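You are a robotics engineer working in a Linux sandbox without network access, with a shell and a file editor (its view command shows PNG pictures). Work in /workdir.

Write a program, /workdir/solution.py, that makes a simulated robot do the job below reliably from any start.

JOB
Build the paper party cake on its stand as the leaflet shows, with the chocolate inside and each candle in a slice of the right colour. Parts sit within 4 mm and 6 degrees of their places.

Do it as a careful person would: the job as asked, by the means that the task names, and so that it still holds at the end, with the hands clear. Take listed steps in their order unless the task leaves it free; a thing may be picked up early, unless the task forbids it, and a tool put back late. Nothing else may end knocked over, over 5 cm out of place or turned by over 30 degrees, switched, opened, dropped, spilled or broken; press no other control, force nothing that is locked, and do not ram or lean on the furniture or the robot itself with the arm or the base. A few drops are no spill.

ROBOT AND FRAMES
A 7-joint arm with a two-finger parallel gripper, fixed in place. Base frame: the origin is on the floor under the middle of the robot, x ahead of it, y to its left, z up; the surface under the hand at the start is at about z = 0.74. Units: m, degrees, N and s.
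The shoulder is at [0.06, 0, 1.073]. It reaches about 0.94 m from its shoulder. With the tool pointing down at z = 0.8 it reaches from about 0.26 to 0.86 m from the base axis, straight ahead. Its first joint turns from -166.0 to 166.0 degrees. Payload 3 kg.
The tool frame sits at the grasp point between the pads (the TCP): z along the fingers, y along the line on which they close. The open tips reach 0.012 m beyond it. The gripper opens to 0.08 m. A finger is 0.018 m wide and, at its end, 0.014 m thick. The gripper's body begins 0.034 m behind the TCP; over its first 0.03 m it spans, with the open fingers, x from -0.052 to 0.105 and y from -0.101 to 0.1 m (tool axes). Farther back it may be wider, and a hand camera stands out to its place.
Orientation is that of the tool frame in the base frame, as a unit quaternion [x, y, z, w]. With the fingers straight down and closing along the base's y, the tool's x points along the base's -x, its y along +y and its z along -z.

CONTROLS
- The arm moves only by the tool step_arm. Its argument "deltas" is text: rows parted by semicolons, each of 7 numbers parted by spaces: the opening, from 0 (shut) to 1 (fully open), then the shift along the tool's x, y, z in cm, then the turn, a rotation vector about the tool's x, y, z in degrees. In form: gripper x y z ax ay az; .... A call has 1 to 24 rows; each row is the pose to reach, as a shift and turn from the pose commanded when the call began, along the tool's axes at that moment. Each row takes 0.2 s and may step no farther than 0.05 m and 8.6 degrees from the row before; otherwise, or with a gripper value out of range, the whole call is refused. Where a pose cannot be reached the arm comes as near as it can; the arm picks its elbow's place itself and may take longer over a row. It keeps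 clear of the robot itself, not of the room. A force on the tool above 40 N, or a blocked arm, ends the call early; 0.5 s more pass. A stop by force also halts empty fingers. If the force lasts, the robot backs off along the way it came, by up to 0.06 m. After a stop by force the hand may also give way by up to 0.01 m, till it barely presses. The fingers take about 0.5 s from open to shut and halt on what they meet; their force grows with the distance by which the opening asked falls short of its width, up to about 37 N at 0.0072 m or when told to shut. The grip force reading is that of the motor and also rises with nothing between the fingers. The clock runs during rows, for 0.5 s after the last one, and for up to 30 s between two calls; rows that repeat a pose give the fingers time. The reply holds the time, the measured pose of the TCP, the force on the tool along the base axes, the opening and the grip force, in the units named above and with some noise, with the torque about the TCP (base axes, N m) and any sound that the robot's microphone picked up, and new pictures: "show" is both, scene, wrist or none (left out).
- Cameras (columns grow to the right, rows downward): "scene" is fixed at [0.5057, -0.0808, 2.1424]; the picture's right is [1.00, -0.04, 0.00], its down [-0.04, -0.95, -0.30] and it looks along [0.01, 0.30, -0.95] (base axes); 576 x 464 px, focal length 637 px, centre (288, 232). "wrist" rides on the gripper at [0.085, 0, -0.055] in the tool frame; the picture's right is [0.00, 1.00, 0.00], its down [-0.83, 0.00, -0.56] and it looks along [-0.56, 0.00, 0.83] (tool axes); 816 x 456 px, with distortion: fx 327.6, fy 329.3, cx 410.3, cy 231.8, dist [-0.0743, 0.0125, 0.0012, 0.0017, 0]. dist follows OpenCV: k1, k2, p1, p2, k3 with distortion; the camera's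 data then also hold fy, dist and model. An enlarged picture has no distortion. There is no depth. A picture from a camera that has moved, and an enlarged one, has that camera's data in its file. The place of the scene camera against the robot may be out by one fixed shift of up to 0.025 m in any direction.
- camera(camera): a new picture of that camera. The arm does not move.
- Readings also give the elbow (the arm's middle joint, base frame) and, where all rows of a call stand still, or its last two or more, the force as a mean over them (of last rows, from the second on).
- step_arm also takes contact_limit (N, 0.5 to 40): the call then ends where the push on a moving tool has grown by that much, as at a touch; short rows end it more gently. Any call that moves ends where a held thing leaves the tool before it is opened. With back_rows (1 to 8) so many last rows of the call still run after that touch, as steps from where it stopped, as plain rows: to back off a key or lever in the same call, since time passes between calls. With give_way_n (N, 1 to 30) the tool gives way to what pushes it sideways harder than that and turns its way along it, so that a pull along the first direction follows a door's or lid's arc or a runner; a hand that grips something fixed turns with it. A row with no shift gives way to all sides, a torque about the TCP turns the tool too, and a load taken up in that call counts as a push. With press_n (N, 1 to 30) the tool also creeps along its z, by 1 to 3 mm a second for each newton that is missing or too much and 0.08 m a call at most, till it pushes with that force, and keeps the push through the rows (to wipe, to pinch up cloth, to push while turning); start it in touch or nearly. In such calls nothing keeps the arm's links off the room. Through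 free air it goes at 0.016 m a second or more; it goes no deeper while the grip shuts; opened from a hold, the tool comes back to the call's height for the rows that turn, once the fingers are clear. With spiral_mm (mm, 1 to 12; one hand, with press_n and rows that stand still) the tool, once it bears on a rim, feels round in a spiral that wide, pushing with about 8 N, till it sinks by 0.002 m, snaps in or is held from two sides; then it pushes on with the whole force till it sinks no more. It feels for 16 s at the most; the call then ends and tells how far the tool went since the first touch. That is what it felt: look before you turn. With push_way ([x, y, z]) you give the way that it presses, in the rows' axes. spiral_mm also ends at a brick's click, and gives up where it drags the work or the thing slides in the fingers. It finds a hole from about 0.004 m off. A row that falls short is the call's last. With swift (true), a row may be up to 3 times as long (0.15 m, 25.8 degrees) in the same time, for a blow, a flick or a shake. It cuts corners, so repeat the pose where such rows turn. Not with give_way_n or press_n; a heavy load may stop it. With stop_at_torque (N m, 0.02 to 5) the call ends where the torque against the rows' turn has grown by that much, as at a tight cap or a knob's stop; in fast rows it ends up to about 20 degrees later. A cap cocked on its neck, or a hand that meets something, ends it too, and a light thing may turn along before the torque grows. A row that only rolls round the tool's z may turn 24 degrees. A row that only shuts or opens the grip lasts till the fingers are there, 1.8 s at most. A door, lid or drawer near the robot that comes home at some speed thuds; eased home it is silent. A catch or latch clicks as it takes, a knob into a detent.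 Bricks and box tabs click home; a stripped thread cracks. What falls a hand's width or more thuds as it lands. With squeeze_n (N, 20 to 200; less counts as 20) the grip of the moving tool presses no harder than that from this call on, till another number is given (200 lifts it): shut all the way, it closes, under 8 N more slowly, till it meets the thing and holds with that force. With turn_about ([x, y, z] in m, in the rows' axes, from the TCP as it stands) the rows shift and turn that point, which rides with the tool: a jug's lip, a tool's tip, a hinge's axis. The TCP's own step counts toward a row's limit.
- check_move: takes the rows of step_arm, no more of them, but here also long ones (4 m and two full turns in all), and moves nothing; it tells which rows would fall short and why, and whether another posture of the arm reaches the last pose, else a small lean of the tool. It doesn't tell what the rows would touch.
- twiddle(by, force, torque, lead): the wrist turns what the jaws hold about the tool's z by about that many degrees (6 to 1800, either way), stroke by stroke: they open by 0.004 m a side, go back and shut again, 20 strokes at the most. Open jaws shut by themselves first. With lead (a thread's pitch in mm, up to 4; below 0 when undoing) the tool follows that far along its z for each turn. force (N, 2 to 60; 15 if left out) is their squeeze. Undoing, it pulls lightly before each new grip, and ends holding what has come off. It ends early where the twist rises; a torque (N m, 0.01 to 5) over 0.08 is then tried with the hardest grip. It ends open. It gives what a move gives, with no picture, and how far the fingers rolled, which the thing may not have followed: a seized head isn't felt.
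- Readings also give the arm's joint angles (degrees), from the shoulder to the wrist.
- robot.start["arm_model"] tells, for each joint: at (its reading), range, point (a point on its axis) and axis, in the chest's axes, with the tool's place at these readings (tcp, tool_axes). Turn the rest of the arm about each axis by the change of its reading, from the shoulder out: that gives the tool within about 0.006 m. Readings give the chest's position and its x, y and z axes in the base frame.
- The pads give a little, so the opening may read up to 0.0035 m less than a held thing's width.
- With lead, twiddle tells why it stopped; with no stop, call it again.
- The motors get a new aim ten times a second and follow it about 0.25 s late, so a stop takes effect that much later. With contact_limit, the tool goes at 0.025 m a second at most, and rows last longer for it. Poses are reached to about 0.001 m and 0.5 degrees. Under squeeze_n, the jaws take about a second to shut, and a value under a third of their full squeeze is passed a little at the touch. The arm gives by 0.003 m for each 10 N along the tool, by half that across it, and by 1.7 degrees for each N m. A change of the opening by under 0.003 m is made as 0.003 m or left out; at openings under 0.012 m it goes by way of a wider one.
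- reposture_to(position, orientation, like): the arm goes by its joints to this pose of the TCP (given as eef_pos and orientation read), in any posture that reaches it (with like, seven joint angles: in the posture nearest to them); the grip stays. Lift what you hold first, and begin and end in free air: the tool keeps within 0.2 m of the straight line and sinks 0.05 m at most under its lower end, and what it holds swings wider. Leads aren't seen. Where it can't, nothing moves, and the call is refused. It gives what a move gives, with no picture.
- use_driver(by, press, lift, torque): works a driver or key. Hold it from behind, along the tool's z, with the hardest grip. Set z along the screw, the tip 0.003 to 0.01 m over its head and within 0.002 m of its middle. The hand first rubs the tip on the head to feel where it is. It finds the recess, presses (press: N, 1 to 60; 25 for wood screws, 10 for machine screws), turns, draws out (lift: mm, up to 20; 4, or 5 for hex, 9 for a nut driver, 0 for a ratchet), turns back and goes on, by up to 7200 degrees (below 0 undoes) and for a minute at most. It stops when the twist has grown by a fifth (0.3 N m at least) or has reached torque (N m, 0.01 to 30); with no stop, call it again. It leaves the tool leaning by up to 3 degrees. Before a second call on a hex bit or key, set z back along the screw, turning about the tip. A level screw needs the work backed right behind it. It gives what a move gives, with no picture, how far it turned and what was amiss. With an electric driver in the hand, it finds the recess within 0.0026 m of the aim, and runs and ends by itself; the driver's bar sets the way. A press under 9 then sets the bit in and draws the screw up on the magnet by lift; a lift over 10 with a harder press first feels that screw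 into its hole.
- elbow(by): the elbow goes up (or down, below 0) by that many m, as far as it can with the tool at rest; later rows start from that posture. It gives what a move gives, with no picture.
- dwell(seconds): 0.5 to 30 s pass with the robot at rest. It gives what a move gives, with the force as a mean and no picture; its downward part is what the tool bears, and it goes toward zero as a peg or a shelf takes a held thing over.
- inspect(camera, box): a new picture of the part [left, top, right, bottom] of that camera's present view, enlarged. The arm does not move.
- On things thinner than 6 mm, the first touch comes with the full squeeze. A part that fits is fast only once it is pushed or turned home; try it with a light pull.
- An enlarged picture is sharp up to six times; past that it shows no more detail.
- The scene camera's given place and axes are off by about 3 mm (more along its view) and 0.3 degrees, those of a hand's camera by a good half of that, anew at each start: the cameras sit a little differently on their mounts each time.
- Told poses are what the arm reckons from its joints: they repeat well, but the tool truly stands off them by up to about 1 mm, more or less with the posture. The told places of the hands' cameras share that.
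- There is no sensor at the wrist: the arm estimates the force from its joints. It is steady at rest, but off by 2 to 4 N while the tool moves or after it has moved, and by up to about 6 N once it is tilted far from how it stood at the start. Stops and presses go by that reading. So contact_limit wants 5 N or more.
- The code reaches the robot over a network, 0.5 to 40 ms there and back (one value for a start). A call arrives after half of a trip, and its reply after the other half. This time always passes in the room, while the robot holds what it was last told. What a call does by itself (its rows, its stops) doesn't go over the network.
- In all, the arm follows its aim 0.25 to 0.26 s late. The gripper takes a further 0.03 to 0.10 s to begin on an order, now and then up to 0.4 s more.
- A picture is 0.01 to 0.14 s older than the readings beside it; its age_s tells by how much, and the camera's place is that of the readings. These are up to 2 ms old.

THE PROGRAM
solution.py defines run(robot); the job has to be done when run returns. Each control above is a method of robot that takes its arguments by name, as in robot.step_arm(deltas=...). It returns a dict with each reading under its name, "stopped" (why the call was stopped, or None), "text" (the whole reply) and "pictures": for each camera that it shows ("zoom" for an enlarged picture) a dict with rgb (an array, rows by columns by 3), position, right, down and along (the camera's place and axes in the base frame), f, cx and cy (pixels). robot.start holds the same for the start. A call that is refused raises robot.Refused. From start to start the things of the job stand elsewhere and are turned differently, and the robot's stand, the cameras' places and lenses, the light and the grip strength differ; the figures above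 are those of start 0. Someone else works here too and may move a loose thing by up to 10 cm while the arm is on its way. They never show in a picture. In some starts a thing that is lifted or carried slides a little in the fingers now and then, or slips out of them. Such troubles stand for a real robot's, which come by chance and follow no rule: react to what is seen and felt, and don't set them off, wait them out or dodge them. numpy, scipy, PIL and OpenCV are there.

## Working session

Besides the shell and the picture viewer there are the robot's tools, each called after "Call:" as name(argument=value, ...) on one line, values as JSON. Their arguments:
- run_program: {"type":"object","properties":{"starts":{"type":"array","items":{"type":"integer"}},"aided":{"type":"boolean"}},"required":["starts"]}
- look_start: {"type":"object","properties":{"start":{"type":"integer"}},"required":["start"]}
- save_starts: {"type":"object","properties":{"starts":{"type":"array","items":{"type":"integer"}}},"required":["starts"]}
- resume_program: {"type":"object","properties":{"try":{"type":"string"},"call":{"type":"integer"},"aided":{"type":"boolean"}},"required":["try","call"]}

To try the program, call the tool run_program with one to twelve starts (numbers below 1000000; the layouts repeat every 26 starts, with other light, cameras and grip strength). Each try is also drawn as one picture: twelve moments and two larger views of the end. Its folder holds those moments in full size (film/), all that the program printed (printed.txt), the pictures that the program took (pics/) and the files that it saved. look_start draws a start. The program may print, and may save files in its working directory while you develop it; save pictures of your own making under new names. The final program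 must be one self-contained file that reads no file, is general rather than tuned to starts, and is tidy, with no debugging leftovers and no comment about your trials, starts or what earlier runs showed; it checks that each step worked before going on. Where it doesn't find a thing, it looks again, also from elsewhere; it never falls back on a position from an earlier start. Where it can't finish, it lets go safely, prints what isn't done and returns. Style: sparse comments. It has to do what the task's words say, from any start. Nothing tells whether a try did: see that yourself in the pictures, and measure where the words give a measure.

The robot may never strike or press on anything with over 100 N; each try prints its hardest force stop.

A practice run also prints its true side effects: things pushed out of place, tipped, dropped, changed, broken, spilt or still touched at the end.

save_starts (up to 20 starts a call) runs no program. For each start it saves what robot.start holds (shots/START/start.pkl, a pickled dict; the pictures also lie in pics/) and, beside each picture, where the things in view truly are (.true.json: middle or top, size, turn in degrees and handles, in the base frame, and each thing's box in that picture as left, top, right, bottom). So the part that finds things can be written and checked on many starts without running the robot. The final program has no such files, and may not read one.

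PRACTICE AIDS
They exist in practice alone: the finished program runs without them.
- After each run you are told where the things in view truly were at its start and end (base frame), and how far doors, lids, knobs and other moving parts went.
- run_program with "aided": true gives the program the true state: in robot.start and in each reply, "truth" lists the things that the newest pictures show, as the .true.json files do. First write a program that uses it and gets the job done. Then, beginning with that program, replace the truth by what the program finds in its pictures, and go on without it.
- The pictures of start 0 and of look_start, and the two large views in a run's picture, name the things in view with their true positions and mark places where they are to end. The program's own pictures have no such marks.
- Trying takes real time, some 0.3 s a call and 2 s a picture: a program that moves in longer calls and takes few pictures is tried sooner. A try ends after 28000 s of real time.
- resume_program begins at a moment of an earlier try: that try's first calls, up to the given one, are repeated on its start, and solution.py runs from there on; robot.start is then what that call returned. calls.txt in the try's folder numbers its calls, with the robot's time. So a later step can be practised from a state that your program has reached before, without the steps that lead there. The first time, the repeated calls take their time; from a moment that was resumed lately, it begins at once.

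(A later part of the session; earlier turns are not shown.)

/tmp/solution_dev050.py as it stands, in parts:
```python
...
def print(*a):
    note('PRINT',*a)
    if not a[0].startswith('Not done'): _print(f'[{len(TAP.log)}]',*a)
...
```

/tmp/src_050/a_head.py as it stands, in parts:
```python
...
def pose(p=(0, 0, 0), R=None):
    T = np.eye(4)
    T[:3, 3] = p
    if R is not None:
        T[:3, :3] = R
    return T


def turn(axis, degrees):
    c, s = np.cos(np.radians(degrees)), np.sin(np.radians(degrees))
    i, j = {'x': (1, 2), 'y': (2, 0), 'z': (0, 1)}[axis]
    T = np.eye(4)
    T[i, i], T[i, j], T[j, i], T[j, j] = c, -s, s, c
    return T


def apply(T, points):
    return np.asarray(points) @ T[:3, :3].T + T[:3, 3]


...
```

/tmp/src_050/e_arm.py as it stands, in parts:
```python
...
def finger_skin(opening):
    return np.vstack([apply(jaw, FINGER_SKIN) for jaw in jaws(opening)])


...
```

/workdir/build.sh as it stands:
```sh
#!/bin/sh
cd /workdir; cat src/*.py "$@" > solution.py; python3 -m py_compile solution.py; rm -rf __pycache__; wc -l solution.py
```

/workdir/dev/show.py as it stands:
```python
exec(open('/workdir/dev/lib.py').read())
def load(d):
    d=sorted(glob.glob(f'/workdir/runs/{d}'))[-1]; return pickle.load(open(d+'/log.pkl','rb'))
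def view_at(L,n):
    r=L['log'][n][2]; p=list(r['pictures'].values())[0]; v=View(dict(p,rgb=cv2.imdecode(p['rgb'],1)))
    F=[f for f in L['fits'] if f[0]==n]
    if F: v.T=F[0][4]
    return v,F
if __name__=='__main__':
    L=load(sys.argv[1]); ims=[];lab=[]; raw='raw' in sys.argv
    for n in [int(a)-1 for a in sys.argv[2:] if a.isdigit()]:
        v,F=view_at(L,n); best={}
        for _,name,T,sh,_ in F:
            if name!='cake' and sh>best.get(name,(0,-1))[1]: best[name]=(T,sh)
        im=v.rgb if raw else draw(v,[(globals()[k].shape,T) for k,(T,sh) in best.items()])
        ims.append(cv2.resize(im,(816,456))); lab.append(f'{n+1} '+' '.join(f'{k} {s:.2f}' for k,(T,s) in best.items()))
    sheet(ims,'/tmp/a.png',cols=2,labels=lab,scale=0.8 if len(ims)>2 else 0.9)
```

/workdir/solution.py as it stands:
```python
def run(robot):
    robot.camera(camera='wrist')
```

```bash
cd /workdir; export OMP_NUM_THREADS=1; cat > /tmp/t.py <<'E'
exec(open('/workdir/dev/show.py').read().split("if __name__")[0])
L=load('050_start143')
S=pose((0.552,0.367,0.785))@turn('z',-45)
things=dict(box=(BOX,0.028),lid=(LID,0.0661),top=(TOP,0.0811),star=(STAR,0.0911))
for n in (433,441,444,457,458,464,467):
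    r=L['log'][n-1][2]; T=pose(r['eef_pos'],Rotation.from_quat(r['orientation']).as_matrix())
    print(n,T[:3,3])
    for name,(k,h) in things.items():
        P=apply(inv(T)@S@pose((0,0,h)),k.skin)
        for what,skin in (('finger',finger_skin(r['opening'])),('body',BODY_SKIN)):
            d=norm(P[:,None]-skin[None],axis=2); i,j=np.unravel_index(d.argmin(),d.shape)
            if d.min()<0.02: print('   ',name,what,'%.1f'%(d.min()/MM),'at',(P[i]/MM).round())
E
python3 /tmp/t.py
```

```text
433 [0.602 0.356 0.875]
    box finger 15.9 at [-9.  4. 28.]
    lid finger 9.1 at [-14.   4.  19.]
    top finger 19.4 at [-24.   5.  24.]
    star body 8.9 at [-56.  11. -34.]
441 [0.603 0.356 0.854]
    box finger 8.7 at [-17.   4.  16.]
    lid finger 11.9 at [-21.   9.   8.]
    star body 14.1 at [-66.  12. -52.]
444 [0.602 0.356 0.899]
    top finger 19.5 at [-24.   5.  24.]
457 [0.519 0.365 0.988]
458 [0.499 0.382 0.89 ]
    lid finger 16.8 at [ 15. -21.  27.]
    top finger 19.2 at [ 26. -26.  15.]
    star body 12.4 at [ 34. -33. -36.]
464 [0.499 0.382 0.856]
    box finger 9.4 at [ 16. -18.  18.]
    lid finger 10.3 at [ 19. -23.  -6.]
    top body 14.7 at [ 34. -36. -29.]
    star body 9.8 at [ 47. -27. -63.]
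467 [0.499 0.382 0.898]
    top finger 17.7 at [ 25. -26.  16.]
    star body 13.6 at [ 32. -33. -29.]
```

Call:
resume_program(try="050_start143", call=447)

```text
start 143: the program ran to its end; ended at 569 s after 1 calls; force stops 0; side effects: none; picture: runs/055_start143/film.png
truly, at the start (base frame, m): cake slice box middle [0.487, 0.515, 0.768], turned -45.0 degrees; paper candle middle [0.693, 0.304, 0.782], turned -45.0 degrees; cake slice box middle [0.363, 0.519, 0.768], turned -45.0 degrees; paper candle middle [0.725, 0.272, 0.782], turned -45.0 degrees; cake slice box middle [0.344, 0.7, 0.768], turned -48.0 degrees; paper candle middle [0.686, 0.233, 0.782], turned -45.0 degrees; cake slice box middle [0.427, 0.455, 0.768], turned -45.0 degrees; paper candle middle [0.757, 0.24, 0.782], turned -45.0 degrees; cake slice box middle [0.334, 0.456, 0.768], turned 133.0 degrees; paper candle middle [0.654, 0.265, 0.782], turned -45.0 degrees; cake slice box middle [0.423, 0.579, 0.768], turned -45.0 degrees; paper candle middle [0.718, 0.202, 0.782], turned -45.0 degrees; round tier box middle [0.346, 0.337, 0.771], turned -32.0 degrees; foil-wrapped chocolate middle [0.775, 0.214, 0.758], turned 134.0 degrees; round tier lid middle [0.724, 0.054, 0.761], turned 136.0 degrees; small top tier middle [0.577, 0.076, 0.761], turned -145.0 degrees
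truly, at the end (base frame, m): cake slice box middle [0.516, 0.331, 0.804], turned -45.0 degrees; paper candle middle [0.606, 0.354, 0.842], turned 99.0 degrees; cake slice box middle [0.565, 0.318, 0.804], turned 15.0 degrees; cake slice box middle [0.539, 0.416, 0.804], turned -165.0 degrees; paper candle middle [0.539, 0.419, 0.842], turned 15.0 degrees; cake slice box middle [0.588, 0.404, 0.804], turned 135.0 degrees; cake slice box middle [0.602, 0.355, 0.804], turned 75.0 degrees; paper candle middle [0.513, 0.328, 0.842], turned -77.0 degrees; cake slice box middle [0.503, 0.381, 0.804], turned -105.0 degrees; round tier box middle [0.554, 0.366, 0.835], turned -45.0 degrees; round tier lid middle [0.554, 0.366, 0.863], turned 165.0 degrees; small top tier middle [0.554, 0.366, 0.878], turned -74.0 degrees; star topper middle [0.554, 0.366, 0.909], turned -45.0 degrees; cake stand middle [0.552, 0.368, 0.77], turned -45.0 degrees; cake project board middle [0.516, 0.332, 0.751], turned -45.0 degrees; cake leaflet middle [0.782, 0.482, 0.873], turned -46.0 degrees
```

Call:
resume_program(try="050_start143", call=441)

```text
start 143: the program ran to its end; ended at 564 s after 1 calls; force stops 0; side effects: pc candle0 is still touched; picture: runs/056_start143/film.png
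truly, at the start (base frame, m): cake slice box middle [0.487, 0.515, 0.768], turned -45.0 degrees; paper candle middle [0.693, 0.304, 0.782], turned -45.0 degrees; cake slice box middle [0.363, 0.519, 0.768], turned -45.0 degrees; paper candle middle [0.725, 0.272, 0.782], turned -45.0 degrees; cake slice box middle [0.344, 0.7, 0.768], turned -48.0 degrees; paper candle middle [0.686, 0.233, 0.782], turned -45.0 degrees; cake slice box middle [0.427, 0.455, 0.768], turned -45.0 degrees; paper candle middle [0.757, 0.24, 0.782], turned -45.0 degrees; cake slice box middle [0.334, 0.456, 0.768], turned 133.0 degrees; paper candle middle [0.654, 0.265, 0.782], turned -45.0 degrees; cake slice box middle [0.423, 0.579, 0.768], turned -45.0 degrees; paper candle middle [0.718, 0.202, 0.782], turned -45.0 degrees; round tier box middle [0.346, 0.337, 0.771], turned -32.0 degrees; foil-wrapped chocolate middle [0.775, 0.214, 0.758], turned 134.0 degrees; round tier lid middle [0.724, 0.054, 0.761], turned 136.0 degrees; small top tier middle [0.577, 0.076, 0.761], turned -145.0 degrees
truly, at the end (base frame, m): cake slice box middle [0.516, 0.331, 0.804], turned -45.0 degrees; paper candle middle [0.606, 0.354, 0.842], turned 99.0 degrees; cake slice box middle [0.565, 0.318, 0.804], turned 15.0 degrees; cake slice box middle [0.539, 0.416, 0.804], turned -165.0 degrees; paper candle middle [0.539, 0.419, 0.842], turned 15.0 degrees; cake slice box middle [0.588, 0.404, 0.804], turned 135.0 degrees; paper candle middle [0.757, 0.241, 0.782], turned -45.0 degrees; cake slice box middle [0.602, 0.355, 0.804], turned 75.0 degrees; paper candle middle [0.513, 0.328, 0.842], turned -77.0 degrees; cake slice box middle [0.503, 0.381, 0.804], turned -105.0 degrees; round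 tier box middle [0.554, 0.366, 0.835], turned -45.0 degrees; round tier lid middle [0.554, 0.366, 0.863], turned 165.0 degrees; small top tier middle [0.554, 0.366, 0.878], turned -74.0 degrees; star topper middle [0.554, 0.366, 0.909], turned -45.0 degrees; cake stand middle [0.552, 0.368, 0.77], turned -45.0 degrees; cake project board middle [0.516, 0.332, 0.751], turned -45.0 degrees
```

Call:
resume_program(try="050_start143", call=439)

```text
start 143: the program ran to its end; ended at 561 s after 1 calls; force stops 0; side effects: pc candle0 is still touched; picture: runs/057_start143/film.png
truly, at the start (base frame, m): cake slice box middle [0.487, 0.515, 0.768], turned -45.0 degrees; paper candle middle [0.693, 0.304, 0.782], turned -45.0 degrees; cake slice box middle [0.363, 0.519, 0.768], turned -45.0 degrees; paper candle middle [0.725, 0.272, 0.782], turned -45.0 degrees; cake slice box middle [0.344, 0.7, 0.768], turned -48.0 degrees; paper candle middle [0.686, 0.233, 0.782], turned -45.0 degrees; cake slice box middle [0.427, 0.455, 0.768], turned -45.0 degrees; paper candle middle [0.757, 0.24, 0.782], turned -45.0 degrees; cake slice box middle [0.334, 0.456, 0.768], turned 133.0 degrees; paper candle middle [0.654, 0.265, 0.782], turned -45.0 degrees; cake slice box middle [0.423, 0.579, 0.768], turned -45.0 degrees; paper candle middle [0.718, 0.202, 0.782], turned -45.0 degrees; round tier box middle [0.346, 0.337, 0.771], turned -32.0 degrees; foil-wrapped chocolate middle [0.775, 0.214, 0.758], turned 134.0 degrees; round tier lid middle [0.724, 0.054, 0.761], turned 136.0 degrees; small top tier middle [0.577, 0.076, 0.761], turned -145.0 degrees
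truly, at the end (base frame, m): cake slice box middle [0.516, 0.331, 0.804], turned -45.0 degrees; paper candle middle [0.606, 0.354, 0.863], turned 99.0 degrees; cake slice box middle [0.565, 0.318, 0.804], turned 15.0 degrees; cake slice box middle [0.539, 0.416, 0.804], turned -165.0 degrees; paper candle middle [0.539, 0.419, 0.842], turned 15.0 degrees; cake slice box middle [0.588, 0.404, 0.804], turned 135.0 degrees; paper candle middle [0.757, 0.241, 0.782], turned -45.0 degrees; cake slice box middle [0.601, 0.355, 0.804], turned 75.0 degrees; paper candle middle [0.513, 0.328, 0.842], turned -77.0 degrees; cake slice box middle [0.503, 0.381, 0.804], turned -105.0 degrees; round tier box middle [0.551, 0.367, 0.835], turned -45.0 degrees; round tier lid middle [0.552, 0.367, 0.863], turned 165.0 degrees; small top tier middle [0.552, 0.367, 0.878], turned -74.0 degrees; star topper middle [0.552, 0.367, 0.909], turned -46.0 degrees; cake stand middle [0.552, 0.368, 0.77], turned -45.0 degrees; cake project board middle [0.516, 0.332, 0.751], turned -45.0 degrees
```

```bash
cd /workdir; export OMP_NUM_THREADS=1; ls runs/056_start143/film; python3 dev/show.py 050_start143 432 436 440 442 raw
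```

```text
00_553s.png
01_553s.png
02_553s.png
03_553s.png
04_553s.png
05_553s.png
06_564s.png
07_564s.png
08_564s.png
09_564s.png
10_564s.png
11_564s.png
```

View /workdir/runs/056_start143/film.png

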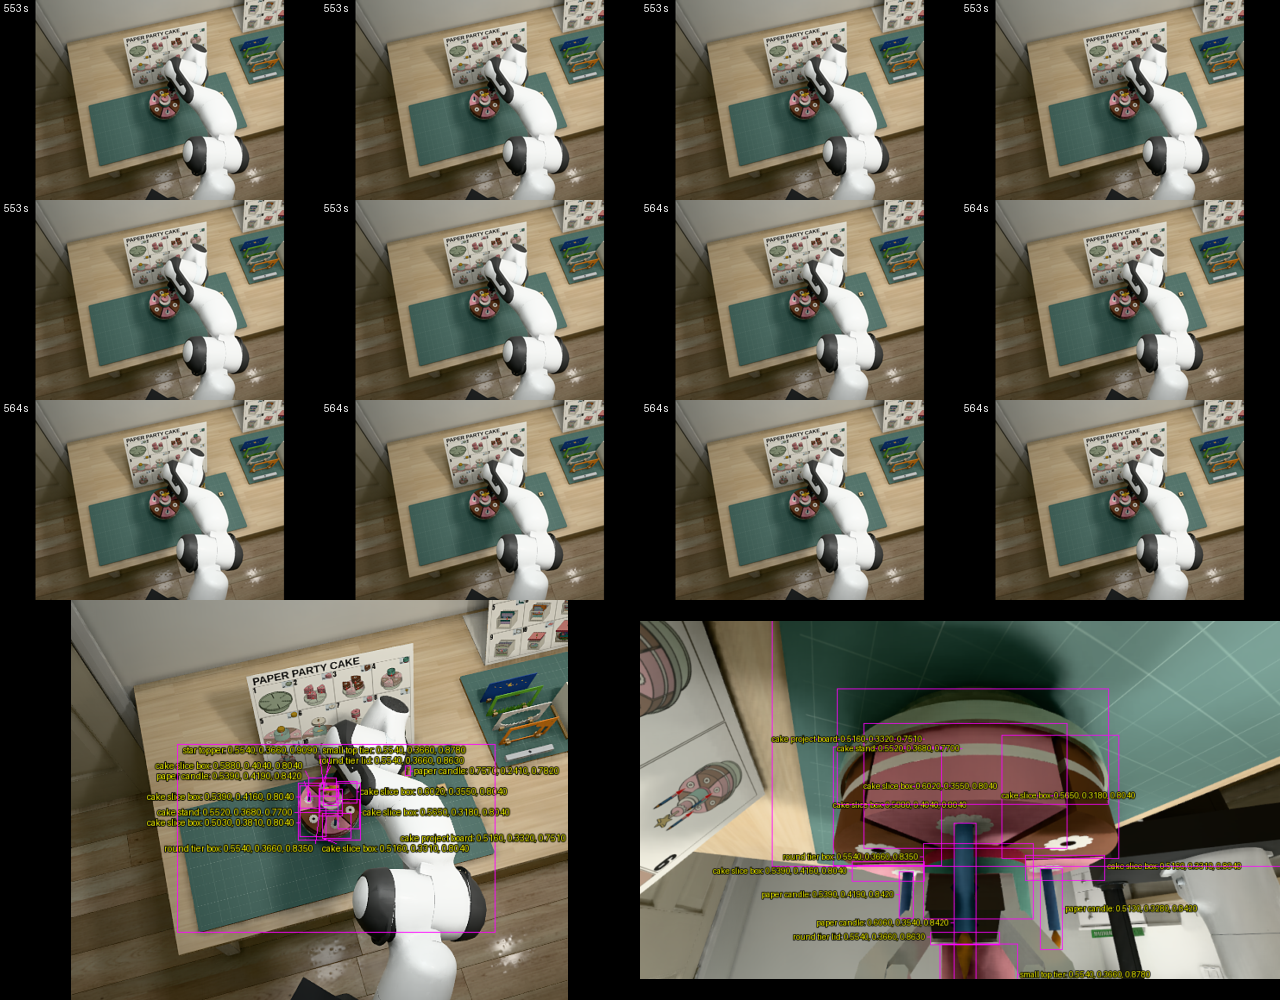

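```bash
cd /workdir; ./build.sh; awk 'length>120' solution.py | wc -l; grep -nE "open\(|pickle|truth|/workdir|TODO|debug" solution.py; python3 -m pyflakes solution.py 2>&1 | head; md5sum solution.py
```

```text
1707 solution.py
0
python3.13: No module named pyflakes
0c4398b523c72434d4f45d8f42de97a2  solution.py
```

Call:
run_program(starts=[151,152,153,154,155,156,157,158,159,160,161,162])

```text
start 151: the program ran to its end; ended at 612 s after 462 calls; force stops 0; side effects: none; picture: runs/058_start151/film.png
truly, at the start (base frame, m): cake slice box middle [0.403, 0.611, 0.768], turned -151.0 degrees; paper candle middle [0.728, 0.41, 0.782], turned -45.0 degrees; cake slice box middle [0.486, 0.785, 0.763], turned 22.0 degrees; paper candle middle [0.76, 0.378, 0.782], turned -45.0 degrees; cake slice box middle [0.269, 0.621, 0.768], turned -25.0 degrees; paper candle middle [0.721, 0.339, 0.782], turned -45.0 degrees; cake slice box middle [0.499, 0.315, 0.768], turned -39.0 degrees; paper candle middle [0.792, 0.346, 0.782], turned -45.0 degrees; cake slice box middle [0.42, 0.409, 0.768], turned -162.0 degrees; paper candle middle [0.689, 0.371, 0.782], turned -45.0 degrees; cake slice box middle [0.459, 0.685, 0.768], turned -45.0 degrees; paper candle middle [0.753, 0.308, 0.782], turned -45.0 degrees; round tier box middle [0.57, 0.233, 0.771], turned -9.0 degrees; foil-wrapped chocolate middle [0.849, 0.29, 0.758], turned -45.0 degrees; round tier lid middle [0.67, 0.159, 0.761], turned 116.0 degrees; small top tier middle [0.905, 0.226, 0.758], turned -55.0 degrees
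truly, at the end (base frame, m): cake slice box middle [0.636, 0.46, 0.804], turned 75.0 degrees; paper candle middle [0.549, 0.435, 0.842], turned -87.0 degrees; cake slice box middle [0.601, 0.425, 0.804], turned 15.0 degrees; paper candle middle [0.601, 0.422, 0.842], turned 11.0 degrees; cake slice box middle [0.551, 0.438, 0.804], turned -45.0 degrees; paper candle middle [0.573, 0.526, 0.842], turned 17.0 degrees; cake slice box middle [0.623, 0.51, 0.804], turned 135.0 degrees; paper candle middle [0.626, 0.513, 0.842], turned 93.0 degrees; cake slice box middle [0.574, 0.523, 0.804], turned -165.0 degrees; paper candle middle [0.64, 0.459, 0.842], turned -4.0 degrees; cake slice box middle [0.537, 0.488, 0.804], turned -105.0 degrees; paper candle middle [0.534, 0.489, 0.842], turned -22.0 degrees; round tier box middle [0.588, 0.474, 0.835], turned 3.0 degrees; round tier lid middle [0.587, 0.474, 0.863], turned 146.0 degrees; small top tier middle [0.587, 0.474, 0.878], turned -35.0 degrees; star topper middle [0.587, 0.474, 0.909], turned -45.0 degrees
Trying again: the yellow candle has turned in the fingers.

start 152: the program ran to its end; ended at 595 s after 460 calls; force stops 0; side effects: none; picture: runs/058_start152/film.png
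truly, at the start (base frame, m): cake slice box middle [0.488, 0.604, 0.768], turned 86.0 degrees; paper candle middle [0.728, 0.339, 0.782], turned -45.0 degrees; cake slice box middle [0.399, 0.554, 0.768], turned -45.0 degrees; paper candle middle [0.76, 0.308, 0.782], turned -45.0 degrees; cake slice box middle [0.321, 0.604, 0.768], turned -46.0 degrees; paper candle middle [0.721, 0.269, 0.782], turned -45.0 degrees; cake slice box middle [0.308, 0.519, 0.768], turned -37.0 degrees; paper candle middle [0.792, 0.276, 0.782], turned -45.0 degrees; cake slice box middle [0.346, 0.382, 0.768], turned -21.0 degrees; paper candle middle [0.689, 0.301, 0.782], turned -45.0 degrees; cake slice box middle [0.636, 0.55, 0.764], turned 128.0 degrees; paper candle middle [0.753, 0.237, 0.782], turned -45.0 degrees; round tier box middle [0.805, 0.364, 0.768], turned 98.0 degrees; foil-wrapped chocolate middle [0.849, 0.219, 0.758], turned -45.0 degrees; round tier lid middle [0.701, 0.203, 0.761], turned -10.0 degrees; small top tier middle [0.762, 0.145, 0.761], turned -73.0 degrees
truly, at the end (base frame, m): cake slice box middle [0.636, 0.39, 0.804], turned 75.0 degrees; paper candle middle [0.64, 0.389, 0.842], turned -51.0 degrees; cake slice box middle [0.538, 0.417, 0.804], turned -105.0 degrees; paper candle middle [0.627, 0.442, 0.842], turned 65.0 degrees; cake slice box middle [0.551, 0.367, 0.804], turned -45.0 degrees; paper candle middle [0.574, 0.455, 0.842], turned 17.0 degrees; cake slice box middle [0.6, 0.354, 0.804], turned 15.0 degrees; paper candle middle [0.602, 0.35, 0.842], turned -21.0 degrees; cake slice box middle [0.575, 0.452, 0.804], turned -165.0 degrees; paper candle middle [0.548, 0.364, 0.842], turned -86.0 degrees; cake slice box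 middle [0.624, 0.44, 0.804], turned 135.0 degrees; paper candle middle [0.535, 0.418, 0.842], turned 15.0 degrees; round tier box middle [0.588, 0.404, 0.835], turned 5.0 degrees; round tier lid middle [0.588, 0.404, 0.863], turned 37.0 degrees; small top tier middle [0.588, 0.404, 0.878], turned 124.0 degrees; star topper middle [0.588, 0.404, 0.909], turned -45.0 degrees
Trying again: the gold chocolate has to be taken another way.

start 153: the program ran to its end; ended at 619 s after 453 calls; force stops 0; side effects: none; picture: runs/058_start153/film.png
truly, at the start (base frame, m): cake slice box middle [0.452, 0.551, 0.768], turned -45.0 degrees; paper candle middle [0.658, 0.339, 0.782], turned -45.0 degrees; cake slice box middle [0.328, 0.554, 0.768], turned -45.0 degrees; paper candle middle [0.689, 0.308, 0.782], turned -45.0 degrees; cake slice box middle [0.228, 0.607, 0.768], turned 57.0 degrees; paper candle middle [0.651, 0.269, 0.782], turned -45.0 degrees; cake slice box middle [0.346, 0.332, 0.768], turned 137.0 degrees; paper candle middle [0.721, 0.276, 0.782], turned -45.0 degrees; cake slice box middle [0.248, 0.469, 0.768], turned 103.0 degrees; paper candle middle [0.619, 0.301, 0.782], turned -45.0 degrees; cake slice box middle [0.506, 0.641, 0.759], turned -128.0 degrees; paper candle middle [0.682, 0.237, 0.782], turned -45.0 degrees; round tier box middle [0.487, 0.216, 0.771], turned -9.0 degrees; foil-wrapped chocolate middle [0.843, 0.181, 0.758], turned 118.0 degrees; round tier lid middle [0.611, 0.062, 0.761], turned 137.0 degrees; small top tier middle [0.649, 0.198, 0.761], turned 18.0 degrees
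truly, at the end (base frame, m): cake slice box middle [0.504, 0.452, 0.804], turned -165.0 degrees; paper candle middle [0.569, 0.389, 0.842], turned -135.0 degrees; cake slice box middle [0.468, 0.416, 0.804], turned -105.0 degrees; paper candle middle [0.531, 0.349, 0.842], turned 3.0 degrees; cake slice box middle [0.565, 0.39, 0.804], turned 75.0 degrees; paper candle middle [0.503, 0.455, 0.842], turned 17.0 degrees; cake slice box middle [0.552, 0.439, 0.804], turned 135.0 degrees; paper candle middle [0.464, 0.416, 0.842], turned 5.0 degrees; cake slice box middle [0.48, 0.366, 0.804], turned -44.0 degrees; paper candle middle [0.477, 0.364, 0.842], turned -87.0 degrees; cake slice box middle [0.53, 0.353, 0.804], turned 15.0 degrees; paper candle middle [0.555, 0.442, 0.842], turned 78.0 degrees; round tier box middle [0.516, 0.403, 0.835], turned 53.0 degrees; round tier lid middle [0.517, 0.403, 0.863], turned 178.0 degrees; small top tier middle [0.516, 0.403, 0.878], turned -103.0 degrees; star topper middle [0.516, 0.403, 0.909], turned -45.0 degrees
Trying again: the brown slice is not where it was.

start 154: the program ran to its end; ended at 589 s after 449 calls; force stops 0; side effects: none; picture: runs/058_start154/film.png
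truly, at the start (base frame, m): cake slice box middle [0.334, 0.345, 0.768], turned -1.0 degrees; paper candle middle [0.728, 0.269, 0.782], turned -45.0 degrees; cake slice box middle [0.33, 0.483, 0.768], turned 109.0 degrees; paper candle middle [0.76, 0.237, 0.782], turned -45.0 degrees; cake slice box middle [0.365, 0.623, 0.768], turned 111.0 degrees; paper candle middle [0.721, 0.198, 0.782], turned -45.0 degrees; cake slice box middle [0.462, 0.42, 0.768], turned -45.0 degrees; paper candle middle [0.792, 0.205, 0.782], turned -45.0 degrees; cake slice box middle [0.419, 0.231, 0.768], turned 71.0 degrees; paper candle middle [0.689, 0.23, 0.782], turned -45.0 degrees; cake slice box middle [0.459, 0.544, 0.768], turned -45.0 degrees; paper candle middle [0.753, 0.166, 0.782], turned -45.0 degrees; round tier box middle [0.578, 0.129, 0.771], turned 87.0 degrees; foil-wrapped chocolate middle [0.907, 0.132, 0.758], turned -41.0 degrees; round tier lid middle [0.738, -0.055, 0.761], turned -45.0 degrees; small top tier middle [0.682, 0.028, 0.761], turned 62.0 degrees
truly, at the end (base frame, m): cake slice box middle [0.574, 0.38, 0.804], turned -165.0 degrees; paper candle middle [0.639, 0.319, 0.842], turned -75.0 degrees; cake slice box middle [0.6, 0.282, 0.804], turned 15.0 degrees; paper candle middle [0.533, 0.346, 0.842], turned 22.0 degrees; cake slice box middle [0.636, 0.32, 0.804], turned 75.0 degrees; paper candle middle [0.574, 0.384, 0.842], turned 16.0 degrees; cake slice box middle [0.623, 0.369, 0.804], turned 135.0 degrees; paper candle middle [0.601, 0.278, 0.842], turned -27.0 degrees; cake slice box middle [0.55, 0.296, 0.804], turned -45.0 degrees; paper candle middle [0.547, 0.293, 0.842], turned -68.0 degrees; cake slice box middle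 [0.537, 0.345, 0.804], turned -105.0 degrees; paper candle middle [0.626, 0.371, 0.842], turned 73.0 degrees; round tier box middle [0.586, 0.33, 0.835], turned 116.0 degrees; round tier lid middle [0.586, 0.33, 0.863], turned -8.0 degrees; small top tier middle [0.586, 0.33, 0.878], turned 93.0 degrees; star topper middle [0.586, 0.33, 0.909], turned -45.0 degrees

start 155: the program ran to its end; ended at 684 s after 518 calls; force stops 0; side effects: none; picture: runs/058_start155/film.png
truly, at the start (base frame, m): cake slice box middle [0.346, 0.535, 0.768], turned 142.0 degrees; paper candle middle [0.728, 0.41, 0.782], turned -45.0 degrees; cake slice box middle [0.399, 0.625, 0.768], turned -45.0 degrees; paper candle middle [0.76, 0.378, 0.782], turned -45.0 degrees; cake slice box middle [0.251, 0.597, 0.768], turned -25.0 degrees; paper candle middle [0.721, 0.339, 0.782], turned -45.0 degrees; cake slice box middle [0.391, 0.423, 0.768], turned 49.0 degrees; paper candle middle [0.792, 0.346, 0.782], turned -45.0 degrees; cake slice box middle [0.471, 0.33, 0.768], turned -109.0 degrees; paper candle middle [0.689, 0.371, 0.782], turned -45.0 degrees; cake slice box middle [0.489, 0.67, 0.768], turned 117.0 degrees; paper candle middle [0.753, 0.308, 0.782], turned -45.0 degrees; round tier box middle [0.619, 0.322, 0.771], turned 51.0 degrees; foil-wrapped chocolate middle [0.829, 0.31, 0.758], turned 147.0 degrees; round tier lid middle [0.713, 0.276, 0.761], turned -123.0 degrees; small top tier middle [0.875, 0.221, 0.761], turned -95.0 degrees
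truly, at the end (base frame, m): cake slice box middle [0.636, 0.46, 0.804], turned 75.0 degrees; paper candle middle [0.572, 0.527, 0.842], turned -178.0 degrees; cake slice box middle [0.538, 0.487, 0.804], turned -105.0 degrees; paper candle middle [0.626, 0.513, 0.842], turned 75.0 degrees; cake slice box middle [0.573, 0.523, 0.804], turned -164.0 degrees; paper candle middle [0.548, 0.435, 0.842], turned -87.0 degrees; cake slice box middle [0.623, 0.511, 0.804], turned 135.0 degrees; paper candle middle [0.601, 0.422, 0.842], turned 6.0 degrees; cake slice box middle [0.551, 0.437, 0.804], turned -44.0 degrees; paper candle middle [0.64, 0.459, 0.842], turned -3.0 degrees; cake slice box middle [0.6, 0.425, 0.804], turned 15.0 degrees; paper candle middle [0.534, 0.489, 0.842], turned 9.0 degrees; round tier box middle [0.587, 0.474, 0.835], turned 65.0 degrees; round tier lid middle [0.586, 0.474, 0.863], turned 123.0 degrees; small top tier middle [0.586, 0.474, 0.878], turned -18.0 degrees; star topper middle [0.586, 0.475, 0.909], turned -44.0 degrees

start 156: the program ran to its end; ended at 575 s after 437 calls; force stops 0; side effects: none; picture: runs/058_start156/film.png
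truly, at the start (base frame, m): cake slice box middle [0.452, 0.551, 0.768], turned -45.0 degrees; paper candle middle [0.658, 0.339, 0.782], turned -45.0 degrees; cake slice box middle [0.35, 0.352, 0.768], turned -25.0 degrees; paper candle middle [0.689, 0.308, 0.782], turned -45.0 degrees; cake slice box middle [0.186, 0.607, 0.768], turned 160.0 degrees; paper candle middle [0.651, 0.269, 0.782], turned -45.0 degrees; cake slice box middle [0.392, 0.491, 0.768], turned -45.0 degrees; paper candle middle [0.721, 0.276, 0.782], turned -45.0 degrees; cake slice box middle [0.287, 0.538, 0.768], turned -139.0 degrees; paper candle middle [0.619, 0.301, 0.782], turned -45.0 degrees; cake slice box middle [0.362, 0.612, 0.768], turned -79.0 degrees; paper candle middle [0.682, 0.237, 0.782], turned -45.0 degrees; round tier box middle [0.445, 0.238, 0.771], turned 75.0 degrees; foil-wrapped chocolate middle [0.862, 0.181, 0.754], turned 7.0 degrees; round tier lid middle [0.563, 0.103, 0.761], turned -33.0 degrees; small top tier middle [0.618, 0.178, 0.761], turned -128.0 degrees
truly, at the end (base frame, m): cake slice box middle [0.504, 0.452, 0.804], turned -165.0 degrees; paper candle middle [0.568, 0.389, 0.842], turned -101.0 degrees; cake slice box middle [0.529, 0.354, 0.804], turned 15.0 degrees; paper candle middle [0.464, 0.417, 0.842], turned -21.0 degrees; cake slice box middle [0.564, 0.39, 0.804], turned 75.0 degrees; paper candle middle [0.503, 0.455, 0.842], turned 15.0 degrees; cake slice box middle [0.552, 0.439, 0.804], turned 135.0 degrees; paper candle middle [0.531, 0.35, 0.842], turned -23.0 degrees; cake slice box middle [0.481, 0.367, 0.804], turned -46.0 degrees; paper candle middle [0.478, 0.364, 0.842], turned -81.0 degrees; cake slice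 box middle [0.468, 0.416, 0.804], turned -105.0 degrees; paper candle middle [0.555, 0.442, 0.842], turned 81.0 degrees; round tier box middle [0.517, 0.404, 0.835], turned 84.0 degrees; round tier lid middle [0.517, 0.404, 0.863], turned 38.0 degrees; small top tier middle [0.517, 0.405, 0.878], turned -86.0 degrees; star topper middle [0.517, 0.405, 0.909], turned -45.0 degrees

start 157: the program ran to its end; ended at 580 s after 435 calls; force stops 0; side effects: none; picture: runs/058_start157/film.png
truly, at the start (base frame, m): cake slice box middle [0.487, 0.515, 0.768], turned -45.0 degrees; paper candle middle [0.693, 0.304, 0.782], turned -45.0 degrees; cake slice box middle [0.217, 0.447, 0.768], turned -168.0 degrees; paper candle middle [0.725, 0.272, 0.782], turned -45.0 degrees; cake slice box middle [0.27, 0.552, 0.768], turned 69.0 degrees; paper candle middle [0.686, 0.233, 0.782], turned -45.0 degrees; cake slice box middle [0.427, 0.455, 0.768], turned -45.0 degrees; paper candle middle [0.757, 0.24, 0.782], turned -45.0 degrees; cake slice box middle [0.317, 0.378, 0.768], turned -139.0 degrees; paper candle middle [0.654, 0.265, 0.782], turned -45.0 degrees; cake slice box middle [0.484, 0.67, 0.759], turned -170.0 degrees; paper candle middle [0.718, 0.202, 0.782], turned -45.0 degrees; round tier box middle [0.344, 0.305, 0.771], turned 43.0 degrees; foil-wrapped chocolate middle [0.783, 0.214, 0.758], turned 76.0 degrees; round tier lid middle [0.701, 0.095, 0.761], turned 3.0 degrees; small top tier middle [0.619, 0.062, 0.761], turned 14.0 degrees
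truly, at the end (base frame, m): cake slice box middle [0.539, 0.416, 0.804], turned -165.0 degrees; paper candle middle [0.604, 0.354, 0.842], turned -101.0 degrees; cake slice box middle [0.588, 0.404, 0.804], turned 135.0 degrees; paper candle middle [0.499, 0.381, 0.842], turned 12.0 degrees; cake slice box middle [0.6, 0.355, 0.804], turned 75.0 degrees; paper candle middle [0.538, 0.42, 0.842], turned 21.0 degrees; cake slice box middle [0.503, 0.381, 0.804], turned -105.0 degrees; paper candle middle [0.566, 0.315, 0.842], turned -27.0 degrees; cake slice box middle [0.516, 0.331, 0.804], turned -45.0 degrees; paper candle middle [0.513, 0.328, 0.842], turned -76.0 degrees; cake slice box middle [0.565, 0.319, 0.804], turned 15.0 degrees; paper candle middle [0.59, 0.406, 0.842], turned 75.0 degrees; round tier box middle [0.552, 0.368, 0.835], turned 43.0 degrees; round tier lid middle [0.552, 0.368, 0.863], turned 39.0 degrees; small top tier middle [0.552, 0.368, 0.878], turned 50.0 degrees; star topper middle [0.552, 0.368, 0.909], turned -45.0 degrees
Trying again: the gold chocolate has to be taken another way.
Trying again: the gold chocolate has to be taken another way.

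start 158: the program ran to its end; ended at 571 s after 446 calls; force stops 0; side effects: none; picture: runs/058_start158/film.png
truly, at the start (base frame, m): cake slice box middle [0.011, 0.718, 0.759], turned -150.0 degrees; paper candle middle [0.425, 0.605, 0.782], turned 0.0 degrees; cake slice box middle [0.04, 0.524, 0.768], turned 0.0 degrees; paper candle middle [0.47, 0.605, 0.782], turned 0.0 degrees; cake slice box middle [-0.059, 0.407, 0.768], turned -31.0 degrees; paper candle middle [0.47, 0.55, 0.782], turned 0.0 degrees; cake slice box middle [0.13, 0.524, 0.768], turned 0.0 degrees; paper candle middle [0.515, 0.605, 0.782], turned 0.0 degrees; cake slice box middle [0.062, 0.411, 0.768], turned -71.0 degrees; paper candle middle [0.425, 0.55, 0.782], turned 0.0 degrees; cake slice box middle [0.04, 0.609, 0.768], turned 0.0 degrees; paper candle middle [0.515, 0.55, 0.782], turned 0.0 degrees; round tier box middle [0.424, 0.396, 0.771], turned 117.0 degrees; foil-wrapped chocolate middle [0.614, 0.621, 0.758], turned -174.0 degrees; round tier lid middle [0.681, 0.454, 0.758], turned 20.0 degrees; small top tier middle [0.602, 0.377, 0.761], turned 142.0 degrees
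truly, at the end (base frame, m): cake slice box middle [0.324, 0.575, 0.804], turned 120.0 degrees; paper candle middle [0.327, 0.577, 0.842], turned -56.0 degrees; cake slice box middle [0.281, 0.601, 0.804], turned 180.0 degrees; paper candle middle [0.233, 0.523, 0.842], turned 68.0 degrees; cake slice box middle [0.237, 0.575, 0.804], turned -120.0 degrees; paper candle middle [0.234, 0.577, 0.842], turned -16.0 degrees; cake slice box middle [0.325, 0.525, 0.804], turned 60.0 degrees; paper candle middle [0.328, 0.524, 0.842], turned 30.0 degrees; cake slice box middle [0.281, 0.499, 0.804], turned 0.0 degrees; paper candle middle [0.282, 0.495, 0.842], turned 0.0 degrees; cake slice box middle [0.236, 0.525, 0.804], turned -60.0 degrees; paper candle middle [0.281, 0.605, 0.842], turned 138.0 degrees; round tier box middle [0.282, 0.55, 0.835], turned 160.0 degrees; round tier lid middle [0.282, 0.55, 0.863], turned -15.0 degrees; small top tier middle [0.282, 0.55, 0.878], turned 180.0 degrees; star topper middle [0.283, 0.55, 0.909], turned 1.0 degrees

start 159: the program ran to its end; ended at 563 s after 430 calls; force stops 0; side effects: none; picture: runs/058_start159/film.png
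truly, at the start (base frame, m): cake slice box middle [0.416, 0.586, 0.768], turned -45.0 degrees; paper candle middle [0.622, 0.375, 0.782], turned -45.0 degrees; cake slice box middle [0.26, 0.448, 0.768], turned 152.0 degrees; paper candle middle [0.654, 0.343, 0.782], turned -45.0 degrees; cake slice box middle [0.216, 0.739, 0.766], turned -29.0 degrees; paper candle middle [0.615, 0.304, 0.782], turned -45.0 degrees; cake slice box middle [0.322, 0.332, 0.768], turned 41.0 degrees; paper candle middle [0.686, 0.311, 0.782], turned -45.0 degrees; cake slice box middle [0.188, 0.541, 0.768], turned -147.0 degrees; paper candle middle [0.583, 0.336, 0.782], turned -45.0 degrees; cake slice box middle [0.255, 0.623, 0.768], turned -153.0 degrees; paper candle middle [0.647, 0.272, 0.782], turned -45.0 degrees; round tier box middle [0.673, 0.43, 0.767], turned 61.0 degrees; foil-wrapped chocolate middle [0.742, 0.255, 0.758], turned -45.0 degrees; round tier lid middle [0.578, 0.098, 0.761], turned -61.0 degrees; small top tier middle [0.596, 0.21, 0.761], turned -51.0 degrees
truly, at the end (base frame, m): cake slice box middle [0.468, 0.487, 0.804], turned -165.0 degrees; paper candle middle [0.442, 0.4, 0.842], turned -147.0 degrees; cake slice box middle [0.432, 0.451, 0.804], turned -105.0 degrees; paper candle middle [0.495, 0.386, 0.842], turned -27.0 degrees; cake slice box middle [0.53, 0.426, 0.804], turned 75.0 degrees; paper candle middle [0.533, 0.425, 0.842], turned -175.0 degrees; cake slice box middle [0.494, 0.39, 0.804], turned 15.0 degrees; paper candle middle [0.429, 0.452, 0.842], turned 5.0 degrees; cake slice box middle [0.444, 0.403, 0.804], turned -45.0 degrees; paper candle middle [0.467, 0.491, 0.842], turned -3.0 degrees; cake slice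 box middle [0.517, 0.475, 0.804], turned 135.0 degrees; paper candle middle [0.52, 0.477, 0.842], turned 80.0 degrees; round tier box middle [0.481, 0.439, 0.835], turned 126.0 degrees; round tier lid middle [0.48, 0.44, 0.863], turned 5.0 degrees; small top tier middle [0.48, 0.44, 0.878], turned -16.0 degrees; star topper middle [0.48, 0.44, 0.909], turned -45.0 degrees

start 160: the program ran to its end; ended at 642 s after 490 calls; force stops 0; side effects: none; picture: runs/058_start160/film.png
truly, at the start (base frame, m): cake slice box middle [0.452, 0.621, 0.768], turned -45.0 degrees; paper candle middle [0.658, 0.41, 0.782], turned -45.0 degrees; cake slice box middle [0.282, 0.653, 0.768], turned -153.0 degrees; paper candle middle [0.689, 0.378, 0.782], turned -45.0 degrees; cake slice box middle [0.301, 0.82, 0.767], turned -26.0 degrees; paper candle middle [0.651, 0.339, 0.782], turned -45.0 degrees; cake slice box middle [0.382, 0.394, 0.768], turned -45.0 degrees; paper candle middle [0.721, 0.346, 0.782], turned -45.0 degrees; cake slice box middle [0.235, 0.519, 0.768], turned 36.0 degrees; paper candle middle [0.619, 0.371, 0.782], turned -45.0 degrees; cake slice box middle [0.416, 0.713, 0.768], turned 126.0 degrees; paper candle middle [0.682, 0.308, 0.782], turned -45.0 degrees; round tier box middle [0.451, 0.276, 0.771], turned 109.0 degrees; foil-wrapped chocolate middle [0.778, 0.29, 0.758], turned -45.0 degrees; round tier lid middle [0.629, 0.206, 0.761], turned 13.0 degrees; small top tier middle [0.82, 0.161, 0.752], turned -42.0 degrees
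truly, at the end (base frame, m): cake slice box middle [0.48, 0.438, 0.804], turned -45.0 degrees; paper candle middle [0.568, 0.46, 0.842], turned 141.0 degrees; cake slice box middle [0.468, 0.487, 0.804], turned -105.0 degrees; paper candle middle [0.464, 0.488, 0.842], turned -15.0 degrees; cake slice box middle [0.503, 0.523, 0.804], turned -165.0 degrees; paper candle middle [0.478, 0.436, 0.842], turned -88.0 degrees; cake slice box middle [0.529, 0.425, 0.804], turned 15.0 degrees; paper candle middle [0.53, 0.421, 0.842], turned -27.0 degrees; cake slice box middle [0.565, 0.461, 0.804], turned 75.0 degrees; paper candle middle [0.502, 0.527, 0.842], turned 175.0 degrees; cake slice box middle [0.553, 0.51, 0.804], turned 135.0 degrees; paper candle middle [0.556, 0.513, 0.842], turned 69.0 degrees; round tier box middle [0.516, 0.474, 0.835], turned 170.0 degrees; round tier lid middle [0.516, 0.474, 0.863], turned 37.0 degrees; small top tier middle [0.516, 0.475, 0.878], turned 64.0 degrees; star topper middle [0.516, 0.475, 0.909], turned -45.0 degrees

start 161: the program ran to its end; ended at 612 s after 450 calls; force stops 0; side effects: none; picture: runs/058_start161/film.png
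truly, at the start (base frame, m): cake slice box middle [0.487, 0.657, 0.768], turned -45.0 degrees; paper candle middle [0.693, 0.445, 0.782], turned -45.0 degrees; cake slice box middle [0.329, 0.461, 0.768], turned 76.0 degrees; paper candle middle [0.725, 0.414, 0.782], turned -45.0 degrees; cake slice box middle [0.212, 0.639, 0.768], turned 62.0 degrees; paper candle middle [0.686, 0.375, 0.782], turned -45.0 degrees; cake slice box middle [0.427, 0.597, 0.768], turned -45.0 degrees; paper candle middle [0.757, 0.382, 0.782], turned -45.0 degrees; cake slice box middle [0.374, 0.688, 0.768], turned -127.0 degrees; paper candle middle [0.654, 0.407, 0.782], turned -45.0 degrees; cake slice box middle [0.472, 0.763, 0.767], turned 31.0 degrees; paper candle middle [0.718, 0.343, 0.782], turned -45.0 degrees; round tier box middle [0.465, 0.344, 0.771], turned -165.0 degrees; foil-wrapped chocolate middle [0.781, 0.343, 0.758], turned -175.0 degrees; round tier lid middle [0.805, 0.191, 0.758], turned 81.0 degrees; small top tier middle [0.669, 0.298, 0.761], turned -67.0 degrees
truly, at the end (base frame, m): cake slice box middle [0.539, 0.558, 0.804], turned -165.0 degrees; paper candle middle [0.603, 0.496, 0.842], turned 147.0 degrees; cake slice box middle [0.565, 0.46, 0.804], turned 15.0 degrees; paper candle middle [0.566, 0.456, 0.842], turned 147.0 degrees; cake slice box middle [0.6, 0.497, 0.804], turned 75.0 degrees; paper candle middle [0.538, 0.562, 0.842], turned 18.0 degrees; cake slice box middle [0.502, 0.523, 0.804], turned -105.0 degrees; paper candle middle [0.591, 0.548, 0.842], turned 74.0 degrees; cake slice box middle [0.516, 0.473, 0.804], turned -45.0 degrees; paper candle middle [0.514, 0.47, 0.842], turned -87.0 degrees; cake slice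 box middle [0.588, 0.545, 0.804], turned 133.0 degrees; paper candle middle [0.499, 0.524, 0.842], turned 4.0 degrees; round tier box middle [0.552, 0.509, 0.835], turned -147.0 degrees; round tier lid middle [0.552, 0.509, 0.863], turned 177.0 degrees; small top tier middle [0.551, 0.51, 0.878], turned -32.0 degrees; star topper middle [0.551, 0.511, 0.91], turned -43.0 degrees
Trying again: the gold chocolate has to be taken another way.

start 162: the program ran to its end; ended at 571 s after 417 calls; force stops 0; side effects: none; picture: runs/058_start162/film.png
truly, at the start (base frame, m): cake slice box middle [0.491, 0.58, 0.759], turned -35.0 degrees; paper candle middle [0.728, 0.198, 0.782], turned -45.0 degrees; cake slice box middle [0.399, 0.413, 0.768], turned -45.0 degrees; paper candle middle [0.76, 0.166, 0.782], turned -45.0 degrees; cake slice box middle [0.294, 0.435, 0.768], turned 129.0 degrees; paper candle middle [0.721, 0.127, 0.782], turned -45.0 degrees; cake slice box middle [0.524, 0.055, 0.768], turned 160.0 degrees; paper candle middle [0.792, 0.134, 0.782], turned -45.0 degrees; cake slice box middle [0.362, 0.238, 0.768], turned -23.0 degrees; paper candle middle [0.689, 0.159, 0.782], turned -45.0 degrees; cake slice box middle [0.43, 0.497, 0.768], turned 67.0 degrees; paper candle middle [0.753, 0.095, 0.782], turned -45.0 degrees; round tier box middle [0.669, 0.091, 0.771], turned -144.0 degrees; foil-wrapped chocolate middle [0.911, 0.058, 0.758], turned -8.0 degrees; round tier lid middle [0.654, -0.011, 0.761], turned 63.0 degrees; small top tier middle [0.834, -0.018, 0.761], turned 152.0 degrees
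truly, at the end (base frame, m): cake slice box middle [0.574, 0.31, 0.804], turned -165.0 degrees; paper candle middle [0.638, 0.248, 0.842], turned -100.0 degrees; cake slice box middle [0.538, 0.275, 0.804], turned -105.0 degrees; paper candle middle [0.534, 0.276, 0.842], turned 22.0 degrees; cake slice box middle [0.635, 0.249, 0.804], turned 75.0 degrees; paper candle middle [0.573, 0.314, 0.842], turned 16.0 degrees; cake slice box middle [0.623, 0.299, 0.804], turned 135.0 degrees; paper candle middle [0.6, 0.209, 0.842], turned -146.0 degrees; cake slice box middle [0.551, 0.226, 0.804], turned -44.0 degrees; paper candle middle [0.549, 0.223, 0.842], turned -52.0 degrees; cake slice box middle [0.6, 0.213, 0.804], turned 15.0 degrees; paper candle middle [0.626, 0.301, 0.842], turned 92.0 degrees; round tier box middle [0.586, 0.262, 0.835], turned -131.0 degrees; round tier lid middle [0.586, 0.262, 0.863], turned 87.0 degrees; small top tier middle [0.586, 0.262, 0.878], turned -58.0 degrees; star topper middle [0.586, 0.262, 0.909], turned -45.0 degrees
```

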